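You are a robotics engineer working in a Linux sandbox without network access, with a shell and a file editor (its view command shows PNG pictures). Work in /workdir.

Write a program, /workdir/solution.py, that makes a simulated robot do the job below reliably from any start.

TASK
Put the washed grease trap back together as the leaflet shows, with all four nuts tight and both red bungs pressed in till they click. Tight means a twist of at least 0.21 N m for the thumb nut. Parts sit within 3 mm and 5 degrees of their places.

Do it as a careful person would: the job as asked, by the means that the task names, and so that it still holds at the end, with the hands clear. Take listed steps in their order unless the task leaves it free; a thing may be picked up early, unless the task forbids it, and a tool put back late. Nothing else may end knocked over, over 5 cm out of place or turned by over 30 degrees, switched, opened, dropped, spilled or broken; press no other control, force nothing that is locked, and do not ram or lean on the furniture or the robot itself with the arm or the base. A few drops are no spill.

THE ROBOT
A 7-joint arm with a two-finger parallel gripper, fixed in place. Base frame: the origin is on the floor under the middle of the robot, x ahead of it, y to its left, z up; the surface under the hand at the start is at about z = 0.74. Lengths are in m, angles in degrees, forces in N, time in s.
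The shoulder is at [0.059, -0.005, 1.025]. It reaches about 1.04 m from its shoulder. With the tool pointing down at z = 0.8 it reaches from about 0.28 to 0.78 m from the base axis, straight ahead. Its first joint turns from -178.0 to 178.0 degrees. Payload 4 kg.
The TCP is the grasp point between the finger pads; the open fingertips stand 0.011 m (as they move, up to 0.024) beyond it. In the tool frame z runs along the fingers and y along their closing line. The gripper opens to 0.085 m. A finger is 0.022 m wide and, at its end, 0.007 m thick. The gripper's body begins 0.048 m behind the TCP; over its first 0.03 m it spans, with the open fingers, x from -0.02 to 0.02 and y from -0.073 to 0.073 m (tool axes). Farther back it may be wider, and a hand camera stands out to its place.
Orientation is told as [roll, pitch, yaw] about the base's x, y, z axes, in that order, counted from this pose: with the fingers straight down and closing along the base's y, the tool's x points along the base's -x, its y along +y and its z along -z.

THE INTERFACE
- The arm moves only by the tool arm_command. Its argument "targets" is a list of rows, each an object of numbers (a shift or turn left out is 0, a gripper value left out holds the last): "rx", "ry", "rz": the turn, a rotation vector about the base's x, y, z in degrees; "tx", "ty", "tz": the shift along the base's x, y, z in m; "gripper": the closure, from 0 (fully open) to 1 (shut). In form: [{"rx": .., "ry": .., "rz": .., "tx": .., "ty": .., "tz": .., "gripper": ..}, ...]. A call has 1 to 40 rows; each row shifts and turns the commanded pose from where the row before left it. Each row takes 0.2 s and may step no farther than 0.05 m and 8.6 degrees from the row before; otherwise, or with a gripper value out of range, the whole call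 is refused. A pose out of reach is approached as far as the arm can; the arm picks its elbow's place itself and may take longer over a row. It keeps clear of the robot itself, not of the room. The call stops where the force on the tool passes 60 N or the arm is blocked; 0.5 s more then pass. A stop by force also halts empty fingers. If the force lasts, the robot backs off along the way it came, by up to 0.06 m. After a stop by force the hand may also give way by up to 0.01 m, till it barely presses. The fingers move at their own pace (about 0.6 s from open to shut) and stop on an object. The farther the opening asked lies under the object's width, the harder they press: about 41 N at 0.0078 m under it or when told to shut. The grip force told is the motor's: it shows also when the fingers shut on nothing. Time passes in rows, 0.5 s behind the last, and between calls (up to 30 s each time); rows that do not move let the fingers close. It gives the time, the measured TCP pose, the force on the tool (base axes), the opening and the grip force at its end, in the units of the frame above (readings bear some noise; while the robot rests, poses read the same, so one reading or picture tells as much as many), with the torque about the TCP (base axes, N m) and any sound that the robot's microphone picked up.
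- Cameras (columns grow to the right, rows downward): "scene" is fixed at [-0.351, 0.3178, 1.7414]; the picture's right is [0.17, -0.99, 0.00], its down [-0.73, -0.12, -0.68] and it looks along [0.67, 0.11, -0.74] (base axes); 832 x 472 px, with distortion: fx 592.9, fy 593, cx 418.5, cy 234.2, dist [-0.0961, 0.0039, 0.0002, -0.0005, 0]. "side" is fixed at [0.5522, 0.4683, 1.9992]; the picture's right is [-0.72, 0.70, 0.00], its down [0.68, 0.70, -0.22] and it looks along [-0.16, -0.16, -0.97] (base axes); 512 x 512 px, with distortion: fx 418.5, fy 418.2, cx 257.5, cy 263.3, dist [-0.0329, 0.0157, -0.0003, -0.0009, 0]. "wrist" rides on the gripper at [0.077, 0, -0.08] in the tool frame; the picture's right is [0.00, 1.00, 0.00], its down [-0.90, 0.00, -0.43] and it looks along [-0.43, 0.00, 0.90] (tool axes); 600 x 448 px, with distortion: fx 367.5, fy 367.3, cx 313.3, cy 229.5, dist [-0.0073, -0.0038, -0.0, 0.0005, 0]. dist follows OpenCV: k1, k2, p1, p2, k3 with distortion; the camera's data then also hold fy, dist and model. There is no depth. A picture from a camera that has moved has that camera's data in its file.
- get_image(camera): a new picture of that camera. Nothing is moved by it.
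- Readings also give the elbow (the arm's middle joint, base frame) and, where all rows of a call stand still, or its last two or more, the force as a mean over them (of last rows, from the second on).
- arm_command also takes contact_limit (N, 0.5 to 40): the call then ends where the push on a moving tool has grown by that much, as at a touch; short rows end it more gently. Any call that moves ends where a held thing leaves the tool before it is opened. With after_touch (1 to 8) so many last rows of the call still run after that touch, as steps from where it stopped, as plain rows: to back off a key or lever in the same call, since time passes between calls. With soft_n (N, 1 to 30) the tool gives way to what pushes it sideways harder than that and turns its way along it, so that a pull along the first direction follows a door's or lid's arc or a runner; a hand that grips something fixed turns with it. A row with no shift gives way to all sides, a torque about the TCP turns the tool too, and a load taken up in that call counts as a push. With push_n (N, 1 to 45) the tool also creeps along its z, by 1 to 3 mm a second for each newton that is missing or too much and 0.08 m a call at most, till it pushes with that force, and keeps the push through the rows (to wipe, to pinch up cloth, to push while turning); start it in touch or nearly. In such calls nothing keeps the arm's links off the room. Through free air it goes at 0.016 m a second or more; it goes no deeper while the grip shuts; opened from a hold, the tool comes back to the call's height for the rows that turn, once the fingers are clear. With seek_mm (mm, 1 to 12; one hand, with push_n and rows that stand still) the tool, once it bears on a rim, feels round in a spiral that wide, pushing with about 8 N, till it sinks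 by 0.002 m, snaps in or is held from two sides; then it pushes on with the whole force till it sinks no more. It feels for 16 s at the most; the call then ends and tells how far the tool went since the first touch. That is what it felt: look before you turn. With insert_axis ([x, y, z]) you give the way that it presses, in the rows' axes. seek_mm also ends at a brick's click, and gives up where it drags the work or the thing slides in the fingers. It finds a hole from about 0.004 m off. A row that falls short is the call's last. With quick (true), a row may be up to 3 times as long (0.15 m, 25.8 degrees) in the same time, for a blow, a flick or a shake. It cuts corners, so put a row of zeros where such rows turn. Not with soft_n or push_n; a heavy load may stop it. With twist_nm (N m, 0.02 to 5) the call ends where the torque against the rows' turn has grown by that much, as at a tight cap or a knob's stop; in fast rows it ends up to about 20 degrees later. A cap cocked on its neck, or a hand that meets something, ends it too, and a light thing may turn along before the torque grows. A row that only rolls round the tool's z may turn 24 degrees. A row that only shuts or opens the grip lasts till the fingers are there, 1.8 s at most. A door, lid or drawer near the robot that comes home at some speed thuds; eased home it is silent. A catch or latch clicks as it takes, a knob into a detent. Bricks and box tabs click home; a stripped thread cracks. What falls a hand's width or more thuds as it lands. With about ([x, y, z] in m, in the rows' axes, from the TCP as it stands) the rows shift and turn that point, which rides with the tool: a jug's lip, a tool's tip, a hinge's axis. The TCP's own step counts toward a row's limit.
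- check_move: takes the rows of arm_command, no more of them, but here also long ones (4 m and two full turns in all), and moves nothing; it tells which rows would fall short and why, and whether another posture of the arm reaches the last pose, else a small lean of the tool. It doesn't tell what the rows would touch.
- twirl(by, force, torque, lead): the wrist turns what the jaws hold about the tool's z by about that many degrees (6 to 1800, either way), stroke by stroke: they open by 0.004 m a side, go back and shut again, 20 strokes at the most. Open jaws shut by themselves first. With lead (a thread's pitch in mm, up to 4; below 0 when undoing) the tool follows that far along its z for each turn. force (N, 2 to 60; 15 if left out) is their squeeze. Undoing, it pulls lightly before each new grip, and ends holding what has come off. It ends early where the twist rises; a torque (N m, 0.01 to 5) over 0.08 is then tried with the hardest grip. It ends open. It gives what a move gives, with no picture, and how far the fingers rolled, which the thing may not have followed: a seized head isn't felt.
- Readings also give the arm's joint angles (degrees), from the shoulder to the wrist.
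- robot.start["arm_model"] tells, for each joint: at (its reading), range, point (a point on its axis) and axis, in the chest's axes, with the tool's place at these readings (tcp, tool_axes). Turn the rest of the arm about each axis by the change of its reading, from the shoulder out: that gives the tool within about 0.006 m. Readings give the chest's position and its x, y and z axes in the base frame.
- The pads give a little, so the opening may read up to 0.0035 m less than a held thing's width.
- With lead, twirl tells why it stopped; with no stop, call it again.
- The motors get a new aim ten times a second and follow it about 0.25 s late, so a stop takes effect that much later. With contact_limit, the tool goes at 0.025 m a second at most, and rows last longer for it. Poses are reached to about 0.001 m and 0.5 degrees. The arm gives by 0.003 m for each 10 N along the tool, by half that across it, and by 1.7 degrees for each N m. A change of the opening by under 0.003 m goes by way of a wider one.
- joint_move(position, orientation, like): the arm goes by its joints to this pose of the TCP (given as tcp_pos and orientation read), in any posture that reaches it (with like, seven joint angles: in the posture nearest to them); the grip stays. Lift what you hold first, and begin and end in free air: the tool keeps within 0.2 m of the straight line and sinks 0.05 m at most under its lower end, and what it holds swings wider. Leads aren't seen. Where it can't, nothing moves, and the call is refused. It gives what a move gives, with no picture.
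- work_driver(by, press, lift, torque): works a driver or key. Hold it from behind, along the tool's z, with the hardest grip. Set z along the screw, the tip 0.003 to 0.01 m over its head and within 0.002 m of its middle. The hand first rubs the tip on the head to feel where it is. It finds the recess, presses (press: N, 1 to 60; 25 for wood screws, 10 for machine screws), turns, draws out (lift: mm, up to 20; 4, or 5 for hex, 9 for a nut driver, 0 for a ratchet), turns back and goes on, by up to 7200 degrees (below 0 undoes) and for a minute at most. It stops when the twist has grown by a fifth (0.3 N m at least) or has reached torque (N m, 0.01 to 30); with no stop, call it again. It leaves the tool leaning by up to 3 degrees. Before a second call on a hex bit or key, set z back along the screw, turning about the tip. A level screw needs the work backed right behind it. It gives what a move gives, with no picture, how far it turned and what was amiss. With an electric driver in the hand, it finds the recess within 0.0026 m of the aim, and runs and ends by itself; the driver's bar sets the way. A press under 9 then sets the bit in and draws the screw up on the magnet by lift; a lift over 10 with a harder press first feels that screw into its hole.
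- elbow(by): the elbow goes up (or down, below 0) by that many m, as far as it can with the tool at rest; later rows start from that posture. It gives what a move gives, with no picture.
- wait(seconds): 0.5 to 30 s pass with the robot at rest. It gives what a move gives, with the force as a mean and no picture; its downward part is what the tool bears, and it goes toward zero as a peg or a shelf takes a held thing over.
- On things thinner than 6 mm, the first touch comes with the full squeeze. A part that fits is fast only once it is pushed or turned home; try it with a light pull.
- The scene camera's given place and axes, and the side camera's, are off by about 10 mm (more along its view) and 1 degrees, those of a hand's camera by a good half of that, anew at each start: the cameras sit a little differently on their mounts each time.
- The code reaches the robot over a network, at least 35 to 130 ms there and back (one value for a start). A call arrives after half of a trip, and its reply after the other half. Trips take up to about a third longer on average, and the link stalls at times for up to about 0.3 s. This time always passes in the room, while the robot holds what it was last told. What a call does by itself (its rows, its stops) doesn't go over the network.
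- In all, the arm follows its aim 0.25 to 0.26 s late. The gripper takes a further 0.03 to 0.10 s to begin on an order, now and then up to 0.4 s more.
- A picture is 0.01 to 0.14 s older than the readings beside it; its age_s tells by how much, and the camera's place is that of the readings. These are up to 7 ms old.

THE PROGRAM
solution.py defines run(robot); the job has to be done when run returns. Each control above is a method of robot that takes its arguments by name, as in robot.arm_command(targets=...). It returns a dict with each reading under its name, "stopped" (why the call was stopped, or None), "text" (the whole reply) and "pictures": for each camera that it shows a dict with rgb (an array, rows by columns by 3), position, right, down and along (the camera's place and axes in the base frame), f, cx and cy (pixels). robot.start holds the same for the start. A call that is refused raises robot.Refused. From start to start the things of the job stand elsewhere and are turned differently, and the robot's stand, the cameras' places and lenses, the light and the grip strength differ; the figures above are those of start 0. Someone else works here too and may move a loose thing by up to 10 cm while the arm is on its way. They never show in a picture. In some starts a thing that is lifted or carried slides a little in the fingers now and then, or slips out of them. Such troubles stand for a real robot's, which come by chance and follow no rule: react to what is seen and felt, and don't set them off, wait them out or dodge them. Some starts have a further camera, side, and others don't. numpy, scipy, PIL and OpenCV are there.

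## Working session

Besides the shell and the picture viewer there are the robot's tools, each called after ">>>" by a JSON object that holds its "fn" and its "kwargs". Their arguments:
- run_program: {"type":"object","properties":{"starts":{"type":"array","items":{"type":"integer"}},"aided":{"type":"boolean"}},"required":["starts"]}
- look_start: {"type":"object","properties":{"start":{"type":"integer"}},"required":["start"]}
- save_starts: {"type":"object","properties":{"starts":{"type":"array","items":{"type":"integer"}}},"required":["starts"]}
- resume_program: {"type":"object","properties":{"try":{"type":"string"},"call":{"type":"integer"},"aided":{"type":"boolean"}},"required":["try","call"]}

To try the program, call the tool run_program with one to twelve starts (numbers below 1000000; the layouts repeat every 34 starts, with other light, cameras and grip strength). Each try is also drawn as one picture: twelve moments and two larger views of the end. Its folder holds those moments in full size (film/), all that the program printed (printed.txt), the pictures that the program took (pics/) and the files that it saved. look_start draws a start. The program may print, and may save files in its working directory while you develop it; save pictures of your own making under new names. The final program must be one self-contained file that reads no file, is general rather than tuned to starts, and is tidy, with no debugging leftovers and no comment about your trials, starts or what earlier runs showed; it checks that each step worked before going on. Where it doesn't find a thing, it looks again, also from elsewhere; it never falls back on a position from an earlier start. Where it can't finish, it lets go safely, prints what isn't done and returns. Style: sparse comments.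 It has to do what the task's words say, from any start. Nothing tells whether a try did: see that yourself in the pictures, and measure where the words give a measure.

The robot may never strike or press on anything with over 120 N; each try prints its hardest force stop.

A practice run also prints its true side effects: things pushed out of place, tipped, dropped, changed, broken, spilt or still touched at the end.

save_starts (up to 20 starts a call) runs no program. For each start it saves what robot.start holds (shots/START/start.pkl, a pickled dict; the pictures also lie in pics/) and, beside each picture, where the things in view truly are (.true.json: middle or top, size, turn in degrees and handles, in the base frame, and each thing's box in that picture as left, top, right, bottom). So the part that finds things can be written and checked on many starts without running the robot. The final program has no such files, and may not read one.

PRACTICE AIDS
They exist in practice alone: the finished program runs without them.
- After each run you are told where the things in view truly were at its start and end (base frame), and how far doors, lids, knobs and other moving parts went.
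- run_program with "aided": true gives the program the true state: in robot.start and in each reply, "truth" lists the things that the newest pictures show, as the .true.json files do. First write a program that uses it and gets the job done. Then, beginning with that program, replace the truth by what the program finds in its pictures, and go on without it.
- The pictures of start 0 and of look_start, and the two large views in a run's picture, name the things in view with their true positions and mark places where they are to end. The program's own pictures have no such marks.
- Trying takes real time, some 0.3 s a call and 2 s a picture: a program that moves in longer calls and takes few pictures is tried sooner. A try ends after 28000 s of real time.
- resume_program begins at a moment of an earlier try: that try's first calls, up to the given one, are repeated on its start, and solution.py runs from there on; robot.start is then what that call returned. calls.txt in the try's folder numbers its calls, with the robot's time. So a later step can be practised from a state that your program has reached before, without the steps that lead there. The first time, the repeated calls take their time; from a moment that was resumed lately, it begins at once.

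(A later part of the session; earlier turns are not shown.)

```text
...........................................................................................................................................................................................................................................................................................................................................................................................................................................................................................................................................................................................................................................................................................................................................................................................................................................................................................................................................................................................................................................................................................................................................................................................................................................................................................................................................................................................................................................................................................................................................................................................................................................................................................................................................................................................................................................................................................................................................................................................................................................................................................................................................................................................................................................................................................................................................................................................................................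.......................................................................................................................
750 v151 1403s END left 0 real 1.78e+03 cpu 62.8

start 33: the program ran to its end; ended at 11144 s after 2066 calls; force stops 0; side effects: none; picture: runs/021_start33/film.png
truly, at the start (base frame, m): grease trap tank middle [0.427, 0.496, 0.808], turned -42.0 degrees; strainer basket middle [0.546, 0.218, 0.794], turned 45.0 degrees; slotted black baffle middle [0.636, 0.313, 0.795], turned 45.0 degrees; blue weir baffle middle [0.603, 0.279, 0.795], turned 45.0 degrees; orange outlet baffle middle [0.67, 0.347, 0.795], turned 45.0 degrees; enzyme cartridge middle [0.605, -0.002, 0.784], turned -13.0 degrees; white standpipe middle [0.695, 0.187, 0.777], turned -4.0 degrees; grey trap bell middle [0.502, 0.154, 0.777], turned -133.0 degrees; grease trap lid middle [0.198, 0.847, 0.777], turned 27.0 degrees; nylon collar middle [0.282, 0.302, 0.749], turned -45.0 degrees; nylon collar middle [0.263, 0.405, 0.748], turned 180.0 degrees; nylon collar middle [0.146, 0.37, 0.744], turned 149.0 degrees; nylon collar middle [0.44, 0.103, 0.744], turned 143.0 degrees; thumb nut middle [0.297, 0.343, 0.751], turned 45.0 degrees; thumb nut middle [0.272, 0.46, 0.751], turned 112.0 degrees; thumb nut middle [0.165, 0.457, 0.751], turned 107.0 degrees
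truly, at the end (base frame, m): grease trap tank middle [0.427, 0.496, 0.808], turned -42.0 degrees; strainer basket middle [0.362, 0.558, 0.797], turned 137.0 degrees; slotted black baffle middle [0.394, 0.528, 0.798], turned 138.0 degrees; blue weir baffle middle [0.431, 0.494, 0.798], turned 138.0 degrees; orange outlet baffle middle [0.465, 0.463, 0.798], turned 138.0 degrees; enzyme cartridge middle [0.412, 0.511, 0.791], turned 20.0 degrees; white standpipe middle [0.494, 0.435, 0.78], turned -22.0 degrees; grey trap bell middle [0.494, 0.436, 0.812], turned 169.0 degrees; grease trap lid middle [0.426, 0.496, 0.878], turned 138.0 degrees; nylon collar middle [0.325, 0.279, 0.759], turned -41.0 degrees; nylon collar middle [0.359, 0.633, 0.864], turned 162.0 degrees; nylon collar middle [0.496, 0.359, 0.864], turned 142.0 degrees; nylon collar middle [0.284, 0.553, 0.864], turned 146.0 degrees; thumb nut middle [0.144, 0.534, 0.747], turned 14.0 degrees; thumb nut middle [0.27, 0.47, 0.754], turned 94.0 degrees; thumb nut middle [0.209, 0.448, 0.752], turned 168.0 degrees
......................................................................................................................................................................................................................................................................................................................................................................................................................................................................................................................................................................................................................................................................................................................................................................................................................................................................................................................................................................................................................................................................................................................................................................................................................................................................................................................................................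......................................................................................................................................................................................................................................................................................................................................................................................................................................................................................................................................................................................................................................................................................................................................................................................................................................................................................................................................................................................................................................................................................................................................................................................
2066 v844 11144s END left 7 real 1.29e+04 cpu 6.54e+03

start 6: the program ran to its end; ended at 1441 s after 717 calls; force stops 0; side effects: none; picture: runs/021_start6/film.png
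truly, at the start (base frame, m): grease trap tank middle [0.41, 0.542, 0.808], turned -50.0 degrees; strainer basket middle [0.589, 0.194, 0.794], turned -44.0 degrees; slotted black baffle middle [0.615, 0.357, 0.795], turned 45.0 degrees; blue weir baffle middle [0.581, 0.324, 0.795], turned 45.0 degrees; orange outlet baffle middle [0.649, 0.391, 0.795], turned 45.0 degrees; enzyme cartridge middle [0.464, 0.243, 0.788], turned -164.0 degrees; white standpipe middle [0.834, 0.404, 0.773], turned 100.0 degrees; grey trap bell middle [0.681, 0.129, 0.773], turned -68.0 degrees; grease trap lid middle [0.075, 0.835, 0.777], turned -28.0 degrees; nylon collar middle [0.149, 0.445, 0.744], turned -46.0 degrees; nylon collar middle [0.282, 0.318, 0.744], turned -71.0 degrees; nylon collar middle [0.169, 0.493, 0.748], turned 35.0 degrees; nylon collar middle [0.381, 0.382, 0.748], turned 33.0 degrees; thumb nut middle [0.301, 0.455, 0.751], turned 110.0 degrees; thumb nut middle [0.197, 0.385, 0.747], turned -78.0 degrees; thumb nut middle [0.081, 0.505, 0.747], turned -25.0 degrees
truly, at the end (base frame, m): grease trap tank middle [0.41, 0.542, 0.808], turned -50.0 degrees; strainer basket middle [0.353, 0.611, 0.797], turned -50.0 degrees; slotted black baffle middle [0.382, 0.578, 0.798], turned 130.0 degrees; blue weir baffle middle [0.413, 0.539, 0.798], turned 130.0 degrees; orange outlet baffle middle [0.443, 0.503, 0.798], turned 130.0 degrees; enzyme cartridge middle [0.396, 0.558, 0.791], turned -159.0 degrees; white standpipe middle [0.467, 0.473, 0.78], turned 24.0 degrees; grey trap bell middle [0.467, 0.474, 0.812], turned -123.0 degrees; grease trap lid middle [0.411, 0.543, 0.878], turned -50.0 degrees; nylon collar middle [0.361, 0.687, 0.864],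 turned -162.0 degrees; nylon collar middle [0.459, 0.397, 0.864], turned -68.0 degrees; nylon collar middle [0.277, 0.617, 0.864], turned 40.0 degrees; nylon collar middle [0.544, 0.467, 0.864], turned -31.0 degrees; thumb nut middle [0.361, 0.687, 0.876], turned 50.0 degrees; thumb nut middle [0.543, 0.467, 0.876], turned -175.0 degrees; thumb nut middle [0.277, 0.617, 0.876], turned 165.0 degrees
.............................................................................................................................................................................................................................................................................................................................................................................................................................................................................................................................................................................................................................................................................................................................................................................................................................................................................................................................................................................................................................................................................................................................................................................................................................................................................................................................................................................................................................................................................................................................................................................................................................................................................................................................................................................................................................................................................................................................................................................................................................................................................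......................................................................................................................................................................................................................................................................................................................................................................................................................................................................
717 v136 1441s END left 0 real 2.05e+03 cpu 129

start 9: the program ran to its end; ended at 1113 s after 442 calls; force stops 0; side effects: none; picture: runs/021_start9/film.png
truly, at the start (base frame, m): grease trap tank middle [0.487, 0.419, 0.808], turned -50.0 degrees; strainer basket middle [0.577, 0.12, 0.794], turned -38.0 degrees; slotted black baffle middle [0.691, 0.224, 0.795], turned 45.0 degrees; blue weir baffle middle [0.658, 0.19, 0.795], turned 45.0 degrees; orange outlet baffle middle [0.725, 0.258, 0.795], turned 45.0 degrees; enzyme cartridge middle [0.796, -0.001, 0.784], turned -132.0 degrees; white standpipe middle [0.895, 0.114, 0.773], turned -172.0 degrees; grey trap bell middle [0.637, -0.009, 0.777], turned 45.0 degrees; grease trap lid middle [0.329, 0.755, 0.777], turned 42.0 degrees; nylon collar middle [0.222, 0.363, 0.748], turned 44.0 degrees; nylon collar middle [0.269, 0.422, 0.748], turned 7.0 degrees; nylon collar middle [0.39, 0.117, 0.744], turned -163.0 degrees; nylon collar middle [0.211, 0.293, 0.744], turned -40.0 degrees; thumb nut middle [0.311, 0.316, 0.751], turned -172.0 degrees; thumb nut middle [0.431, 0.249, 0.751], turned -22.0 degrees; thumb nut middle [0.171, 0.432, 0.747], turned -148.0 degrees
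truly, at the end (base frame, m): grease trap tank middle [0.487, 0.419, 0.808], turned -50.0 degrees; strainer basket middle [0.429, 0.489, 0.797], turned -50.0 degrees; slotted black baffle middle [0.458, 0.455, 0.798], turned 130.0 degrees; blue weir baffle middle [0.491, 0.416, 0.798], turned 130.0 degrees; orange outlet baffle middle [0.519, 0.381, 0.798], turned 130.0 degrees; enzyme cartridge middle [0.473, 0.435, 0.791], turned -107.0 degrees; white standpipe middle [0.545, 0.35, 0.78], turned 133.0 degrees; grey trap bell middle [0.545, 0.351, 0.812], turned 2.0 degrees; grease trap lid middle [0.488, 0.421, 0.889], turned 130.0 degrees; nylon collar middle [0.222, 0.363, 0.748], turned 44.0 degrees; nylon collar middle [0.269, 0.422, 0.748], turned 7.0 degrees; nylon collar middle [0.39, 0.117, 0.744], turned -163.0 degrees; nylon collar middle [0.211, 0.293, 0.744], turned -40.0 degrees; thumb nut middle [0.311, 0.316, 0.751], turned -172.0 degrees; thumb nut middle [0.431, 0.249, 0.751], turned -22.0 degrees; thumb nut middle [0.171, 0.432, 0.747], turned -148.0 degrees
....................................................................................................................................................................................................................................................................................................................................................................................................................................................................................................................................................................................................................................................................................................................................................................................................................................................................................................................................................................................................................................................................................................................................................................................................................................................................................................................................................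..............................................................................................................................................................................................................................................................................................................................................................................................................................................................................................................................................................................................................................................................................................................................................................................................................................................................................................................................................................................................................................................................................................................................................................................................
442 v159 1113s END left 11 real 1.05e+03 cpu 200
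```

```bash
cd /workdir; ls; wc -l src/*
```

```text
pics
runs
shots
solution.py
src
start0
tools
v
    97 src/a_core.py
   335 src/b_shapes.py
   354 src/c_vision.py
   233 src/d_arm.py
   376 src/e_scene.py
   438 src/f_hand.py
   257 src/g_job.py
    63 src/z_debug.py
  2153 total
```

```bash
cd /workdir; cat src/a_core.py src/b_shapes.py
```

```text
"""Reassembles the grease trap in the leaflet's order, guided by the hand camera and by touch."""
import collections
import contextlib
import copy
import functools
import itertools
import operator

import cv2
import numpy as np
from scipy.spatial.transform import Rotation

MM = 0.001
X, Y, Z = np.eye(3)
TABLE = 0.74
FINGERS_DOWN = np.diag([-1.0, 1.0, -1.0, 1.0])
first, second = operator.itemgetter(0), operator.itemgetter(1)


class Failed(Exception):
    """A step did not work out."""


class Slipped(Failed):
    """The held part has left the fingers."""


class Stuck(Failed):
    """The held part withstands a light pull."""


# ---------------------------------------------------------------- poses (4 x 4, metres, degrees)

def shift(offset):
    pose = np.eye(4)
    pose[:3, 3] = offset
    return pose


def turn(vector):
    pose = np.eye(4)
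    pose[:3, :3] = cv2.Rodrigues(np.radians(np.asarray(vector, float)))[0]
    return pose


def stand(x, y, z, yaw=0.0):
    return shift((x, y, z)) @ turn(Z * yaw)


def raised(pose, height):
    return shift(Z * height) @ pose


def swing(point, vector):
    return shift(point) @ turn(vector) @ shift(-np.asarray(point))


def inverse(pose):
    back = np.eye(4)
    back[:3, :3] = pose[:3, :3].T
    back[:3, 3] = -pose[:3, 3] @ pose[:3, :3]
    return back


def apply(pose, points):
    return np.asarray(points) @ pose[:3, :3].T + pose[:3, 3]


def turn_between(a, b):
    return Rotation.from_matrix(b[:3, :3] @ a[:3, :3].T).as_rotvec(degrees=True)


def heading(vector):
    return np.degrees(np.arctan2(vector[1], vector[0]))


def slant(pose):
    return np.degrees(np.arccos(np.clip(pose[2, 2], -1, 1)))


def wrap(angle, period=360):
    return (angle + period / 2) % period - period / 2


def norm(vectors):
    return np.linalg.norm(vectors, axis=-1)


def unit(vectors):
    return vectors / (norm(vectors)[..., None] + 1e-12)


def tool_axes(yaw, tilt=0.0, roll=0.0):
    """Tool orientation whose camera looks toward yaw; a negative tilt raises the camera."""
    return turn(Z * yaw) @ turn(X * roll) @ turn(-Y * tilt) @ FINGERS_DOWN


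# ---------------------------------------------------------------- shapes (drawn in mm)

class Shape:
    """Edges, coloured skin and solid blocks of a thing; its origin is the middle of its foot."""

    def __init__(self, name, level=0, period=180, colour=None):
        self.name, self.level, self.period, self.colour = name, level * MM, period, colour
        self.edges = np.zeros((0, 13))  # point, tangent, two face normals, radius of a round flank
        self.skin = np.zeros((0, 6))    # point, normal
        self.solids = np.zeros((0, 7))  # middle, half size, corner radius

    def add_edges(self, points, tangents, face, other, radius=0.0):
        columns = np.broadcast_arrays(points * MM, tangents, face, other)
        self.edges = np.vstack([self.edges, np.c_[np.hstack(columns), np.full(len(points), radius * MM)]])

    def paint(self, points, normals):
        self.skin = np.vstack([self.skin, np.hstack(np.broadcast_arrays(np.asarray(points) * MM, normals))])

    def line(self, a, b, face=Z, other=Z, step=6, radius=0.0):
        a, b = np.array(a, float), np.array(b, float)
        count = max(2, round(norm(b - a) / step))
        points = a + np.outer((np.arange(count) + 0.5) / count, b - a)
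        self.add_edges(points, unit(b - a), face, other, radius)

    def rod(self, a, b, radius, step=4):
        for side in (radius, -radius):
            self.line(a, b, 0 * Z, 0 * Z, step, side)

    def frame(self, hx, hy, z, face=Z, corner=0, step=6):
        for out, along, away, half in ((X, Y, hx, hy), (-X, Y, hx, hy), (Y, X, hy, hx), (-Y, X, hy, hx)):
            middle = out * away + Z * z
            self.line(middle - along * (half - corner), middle + along * (half - corner), face, out, step)

    def ring(self, radius, z, face=Z, x=0, y=0, hole=False):
        out = circle(28 if radius > 6 else 14)
        self.add_edges(out * radius + (x, y, z), np.cross(Z, out), face, face if hole else out)

    def block(self, hx, hy, z0, z1, x=0, y=0, corner=0):
        solid = np.array([x, y, (z0 + z1) / 2, hx, hy, (z1 - z0) / 2, corner])
        self.solids = np.vstack([self.solids, solid * MM])

    def drum(self, radius, z0, z1, x=0, y=0, painted=True, ends=(-1, 1)):
        for end in ends:
            self.ring(radius, z1 if end > 0 else z0, end * Z, x, y)
        self.rod((x, y, z0), (x, y, z1), radius)
        self.block(radius, radius, z0, z1, x, y, radius)
        for share in (0.3, 0.7) if painted else ():
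            self.paint(circle(12) * radius + (x, y, z0 + share * (z1 - z0)), circle(12))

    def disc(self, radius, z, face=Z):
        self.paint(circle(12) * radius + Z * z, face)

    @property
    def height(self):
        return (self.solids[:, 2] + self.solids[:, 5]).max(initial=0)

    @property
    def extent(self):
        return norm(np.abs(self.solids[:, :3]) + self.solids[:, 3:6]).max()

    @property
    def balls(self):
        return np.vstack([np.c_[self.edges[::2, :3], np.abs(self.edges[::2, 12])], np.zeros(4)])


def circle(count):
    angles = np.arange(count) * 2 * np.pi / count
    return np.c_[np.cos(angles), np.sin(angles), np.zeros(count)]


def grid(*axes):
    return np.array(list(itertools.product(*axes)), float)


RIM = 117
STUDS = grid((-143.5, 143.5), (-55.2, 55.2))
PORTS = (-88.1, 88.1)
SLOTS = {"black": -47, "blue": 4, "orange": 51}
SOCKETS = {"cartridge": -21.7, "standpipe": 89.9}
LEAFLET_RULES = (0, 8, 96, 184)
LEAFLET_LEAN = shift(Z * 3 * MM) @ turn(-61 * Y)


def tank_shape():
    shape = Shape("tank", RIM, colour="dark")
    shape.frame(156, 83, RIM)
    shape.frame(156, 83, RIM - 3, -Z)
    shape.frame(127.4, 72.5, RIM)
    shape.paint(grid((-142, 142), range(-40, 41, 10), [RIM]), Z)
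    for x, y in STUDS:
        shape.rod((x, y, RIM + 3), (x, y, RIM + 18), 4)
        shape.block(4, 4, RIM, RIM + 19.3, x, y, 4)
    for side in (-1, 1):
        shape.block(14.2, 83, RIM - 5, RIM, x=side * 141.8)
        shape.block(156, 5.15, RIM - 5, RIM, y=side * 77.85)
        shape.block(2, 76.7, 0, RIM, x=side * 129.6)
        shape.block(131.6, 2, 0, RIM, y=side * 74.7)
        shape.block(54, 5, 0, 100, x=2, y=side * 68.5)
    shape.block(131.6, 76.7, 0, 7)
    shape.block(15, 15, 7, 24, SOCKETS["cartridge"], 0, 15)
    shape.block(20, 20, 7, 24, SOCKETS["standpipe"], 0, 20)
    shape.block(15, 18, 78, 112, x=-146)
    shape.block(15, 20, 8, 50, x=146)
    return shape


def fittings_shape():
    """The sockets and rails, which tell the tank's two ends apart."""
    shape = Shape("fittings")
    for x, radius in ((SOCKETS["cartridge"], 15), (SOCKETS["standpipe"], 20)):
        shape.ring(radius, 24, x=x)
        shape.ring(radius - 2.5, 24, x=x)
    for x, offset, side in itertools.product(SLOTS.values(), (-3, 3), (-1, 1)):
        shape.line((x + offset, side * 63, 20), (x + offset, side * 63, 90), -side * Y, -side * Y, 10)
    return shape


def lid_shape():
    shape = Shape("lid", 3, colour="pale")
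    shape.frame(156, 83, 3)
    shape.block(156, 83, 0, 3)
    shape.block(44.6, 4.6, 3, 43.1)
    shape.rod((-32, 0, 38.5), (32, 0, 38.5), 4.6)
    shape.paint(grid(range(-120, 121, 40), (-60, -35, 35, 60), [3]), Z)
    for x, y in STUDS:
        shape.ring(4.8, 3, x=x, y=y, hole=True)
    for x in PORTS:
        shape.ring(16.5, 8, x=x)
        shape.ring(12.9, 8, x=x, hole=True)
        shape.block(16.5, 16.5, 3, 8, x, 0, 16.5)
        shape.rod((np.sign(x) * 40, 0, 10), (np.sign(x) * 40, 0, 30), 4.6)
    return shape


def basket_shape():
    shape = Shape("basket", 69.6, colour="grey")
    shape.frame(34.7, 68.7, 69.6, corner=6)
    shape.frame(32.3, 65.1, 0, -Z, corner=6, step=12)
    shape.rod((0, -58, 97.2), (0, 58, 97.2), 3, 6)
    shape.block(34.7, 68.7, 0, 69.6)
    shape.block(3, 68, 94.2, 100.2)
    shape.paint(grid((-20, 20), range(-50, 51, 20), [69.6]), Z)
    return shape


def baffle_shape(colour, outline):
    """The outline is half of the plate's face, from the top of its middle round to the foot."""
    shape = Shape(colour + " baffle", max(z for y, z in outline if y == 71), colour=colour)
    corners = np.array([(0, -y, z) for y, z in outline[::-1]] + [(0, y, z) for y, z in outline], float)
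    faces = unit(np.cross(X, np.roll(corners, -1, axis=0) - corners))
    for index, corner in enumerate(corners):
        shape.line(corner - X, corner + X, faces[index - 1], faces[index], 0.4)
    for side in (-X, X):
        for a, b, face in zip(corners, np.roll(corners, -1, axis=0), faces):
            shape.line(a + 2 * side, b + 2 * side, face, side)
        shape.paint(grid([0], range(-60, 61, 20), (shape.level / MM - 5, shape.level / MM - 12)) + 2 * side, side)
    shape.block(2, 71, 0, shape.level / MM)
    shape.block(2, outline[0][0], 50, 102)
    return shape


def standpipe_shape():
    shape = Shape("standpipe", 66, 0, "pale")
    shape.drum(16, 0, 66)
    shape.ring(13, 66, hole=True)
    shape.ring(13, 0, -Z, hole=True)
    return shape


def cartridge_shape():
    shape = Shape("cartridge", 88, 0, "yellow")
    shape.drum(11.8, 0, 71.7, ends=[-1])
    shape.drum(12.4, 71.7, 88, painted=False)
    shape.paint(circle(12) * 11.8 + Z * 9, circle(12))
    return shape


def bell_shape():
    shape = Shape("bell", 44, 0, "slate")
    shape.drum(27.3, 0, 44)
    shape.drum(7.7, 44, 66, painted=False, ends=[1])
    shape.disc(18, 44)
    return shape


def collar_shape():
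    shape = Shape("collar", 9, 0, "pale")
    shape.drum(9, 0, 9, painted=False)
    for z, face in ((9, Z), (0, -Z)):
        shape.ring(4.2, z, face, hole=True)
        shape.disc(6.6, z, face)
    return shape


def nut_shape():
    shape = Shape("nut", 15, 0, "brass")
    shape.drum(14, 4, 15, painted=False)
    shape.block(8.5, 8.5, 0, 4, corner=8.5)
    for radius, z, face in ((4.3, 15, Z), (4.3, 0, -Z), (8.5, 0, -Z)):
        shape.ring(radius, z, face, hole=True)
    shape.disc(9.5, 15)
    shape.disc(11, 4, -Z)
    return shape


def bung_shape():
    shape = Shape("bung", 21, 0, "red")
    shape.drum(16, 8.8, 21)
    shape.block(12.5, 12.5, 0, 8.8, corner=12.5)
    shape.ring(12.5, 0, -Z, hole=True)
    shape.disc(9, 21)
    shape.disc(7, 0, -Z)
    return shape


def tray_shape(hy):
    shape = Shape("tray", 13.5, colour="green")
    shape.frame(170.5, hy, 13.5, corner=15, step=12)
    shape.paint(grid(range(-150, 151, 30), (12 - hy, hy - 12), [4]), Z)
    shape.block(170.5, hy, 0, 4)
    for side in (-1, 1):
        shape.block(1.5, hy, 0, 14, x=side * 169)
        shape.block(170.5, 1.5, 0, 14, y=side * (hy - 1.5))
    return shape


def bench_shape():
    """The table, from the middle of its front edge, with the wall at its right."""
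    shape = Shape("bench", 0, 360)
    shape.line((0, -600, 0), (0, 600, 0), step=15)
    for y in (-600, 600):
        shape.line((0, y, 0), (450, y, 0), step=15)
    shape.block(400, 600, -40, 0, x=400)
    shape.block(1000, 100, -700, 1500, x=400, y=-700)
    return shape


def leaflet_shape():
    """The board with its printed grid, x running up from its foot."""
    shape = Shape("leaflet")
    for x in LEAFLET_RULES:
        shape.line((x, -200, 0), (x, 200, 0), step=12)
    for y in (-210, -201, -100, 0, 100, 201, 210):
        shape.line((96 if y == -100 else 8, y, 0), (270, y, 0), step=12)
    shape.block(152, 212, -4, 0, x=150)
    return shape


def fingertips_shape():
    """The open fingertips' edges in the tool's frame."""
    shape = Shape("fingertips")
    for side, (a, b) in itertools.product(grid([1], (-1, 1), [1]), (
            ((9.4, 44, 8.68), (9.4, 48, 8.68)), ((-6, 43.25, 11), (7, 43.25, 11)), ((11, 44.2, -6), (11, 44.2, 6)),
            ((11, 49.2, 3), (11, 49.2, 7)), ((-11, 42.77, -7), (-11, 42.77, 5)))):
        shape.line(a * side, b * side, 0 * Z, 0 * Z, norm(np.subtract(a, b)) / 25)
    return shape


def marks():
    rule, stud, port = Shape("rule"), Shape("stud", period=0), Shape("port", period=0)
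    rule.line((0, -200, 0), (0, 200, 0))
    stud.rod((0, 0, RIM + 4), (0, 0, RIM + 18.4), 3.9, 1)
    stud.block(3.9, 3.9, RIM, RIM + 19, corner=3.9)
    stud.ring(3.1, RIM + 19.3)
    stud.ring(3.9, RIM + 18.4)
    for radius in (12.9, 16.5):
        port.ring(radius, RIM + 8)
    return rule, stud, port


BENCH, LEAFLET, FINGERTIPS = bench_shape(), leaflet_shape(), fingertips_shape()
RULE, STUD, PORT = marks()
TRAYS = [tray_shape(hy) for hy in (125.5, 115, 62.8)]
TANK, FITTINGS, LID, BASKET = tank_shape(), fittings_shape(), lid_shape(), basket_shape()
STANDPIPE, CARTRIDGE, BELL = standpipe_shape(), cartridge_shape(), bell_shape()
COLLAR, NUT, BUNG = collar_shape(), nut_shape(), bung_shape()
ORANGE = baffle_shape("orange", [(71, 102), (71, 0), (47, 0), (47, 32)])
BLUE = baffle_shape("blue", [(20, 102), (20, 60), (71, 60), (71, 0)])
BLACK = baffle_shape("black", [(71, 102), (71, 0)])


class Thing:
    def __init__(self, shape, pose):
        self.shape, self.pose = shape, pose

    @property
    def place(self):
        return self.pose[:3, 3]

    @property
    def middle(self):
        return apply(self.pose, Z * self.shape.height / 2)

    def spans(self):
        """The lowest and the highest point of each block."""
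        solids, up = self.shape.solids, self.pose[2, :3]
        half = (solids[:, 3:6] - solids[:, 6:] * (1, 1, 0)) @ np.abs(up) + solids[:, 6] * norm(up[:2])
        middle = apply(self.pose, solids[:, :3])[:, 2]
        return middle - half, middle + half

    @property
    def bottom(self):
        return self.spans()[0].min()

    def distance(self, points, above=-1.0):
        """Signed distance of points from those blocks of the thing that reach above a height."""
        solids = self.shape.solids
        over = np.abs(apply(inverse(self.pose), points)[..., None, :] - solids[:, :3]) - solids[:, 3:6]

        def corner(a, b):
            return np.hypot(np.maximum(a, 0), np.maximum(b, 0)) + np.minimum(np.maximum(a, b), 0)

        radius = solids[:, 6]
        distances = corner(corner(over[..., 0] + radius, over[..., 1] + radius) - radius, over[..., 2])
        return distances.min(-1, initial=1.0, where=self.spans()[1] > np.asarray(above)[..., None])

    def hides(self, points, eye):
        solids, back = self.shape.solids, inverse(self.pose)
        start = apply(back, points)[:, None] - solids[:, :3]
        ray = ((eye - points) @ self.pose[:3, :3])[:, None] + 1e-9
        half = solids[:, 3:6] - 0.8 * MM
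        sides = (-half - start) / ray, (half - start) / ray
        enter, leave = np.minimum(*sides).max(-1), np.maximum(*sides).min(-1)
        square = (ray[..., :2] ** 2).sum(-1)
        nearest = np.clip(-(start * ray)[..., :2].sum(-1) / square, np.maximum(enter, 0), leave)
        within = norm(start[..., :2] + nearest[..., None] * ray[..., :2]) < half[:, 0]
        return ((leave > np.maximum(enter, 0)) & (enter < 1) & (within | (solids[:, 6] == 0))).any(-1)


def resting(shape, angle):
    """The pose of a part that is tipped by an angle and touches the floor, its middle over the origin."""
    pose = turn(Y * angle) @ shift(-Z * shape.height / 2)
    return raised(pose, -Thing(shape, pose).bottom)
```

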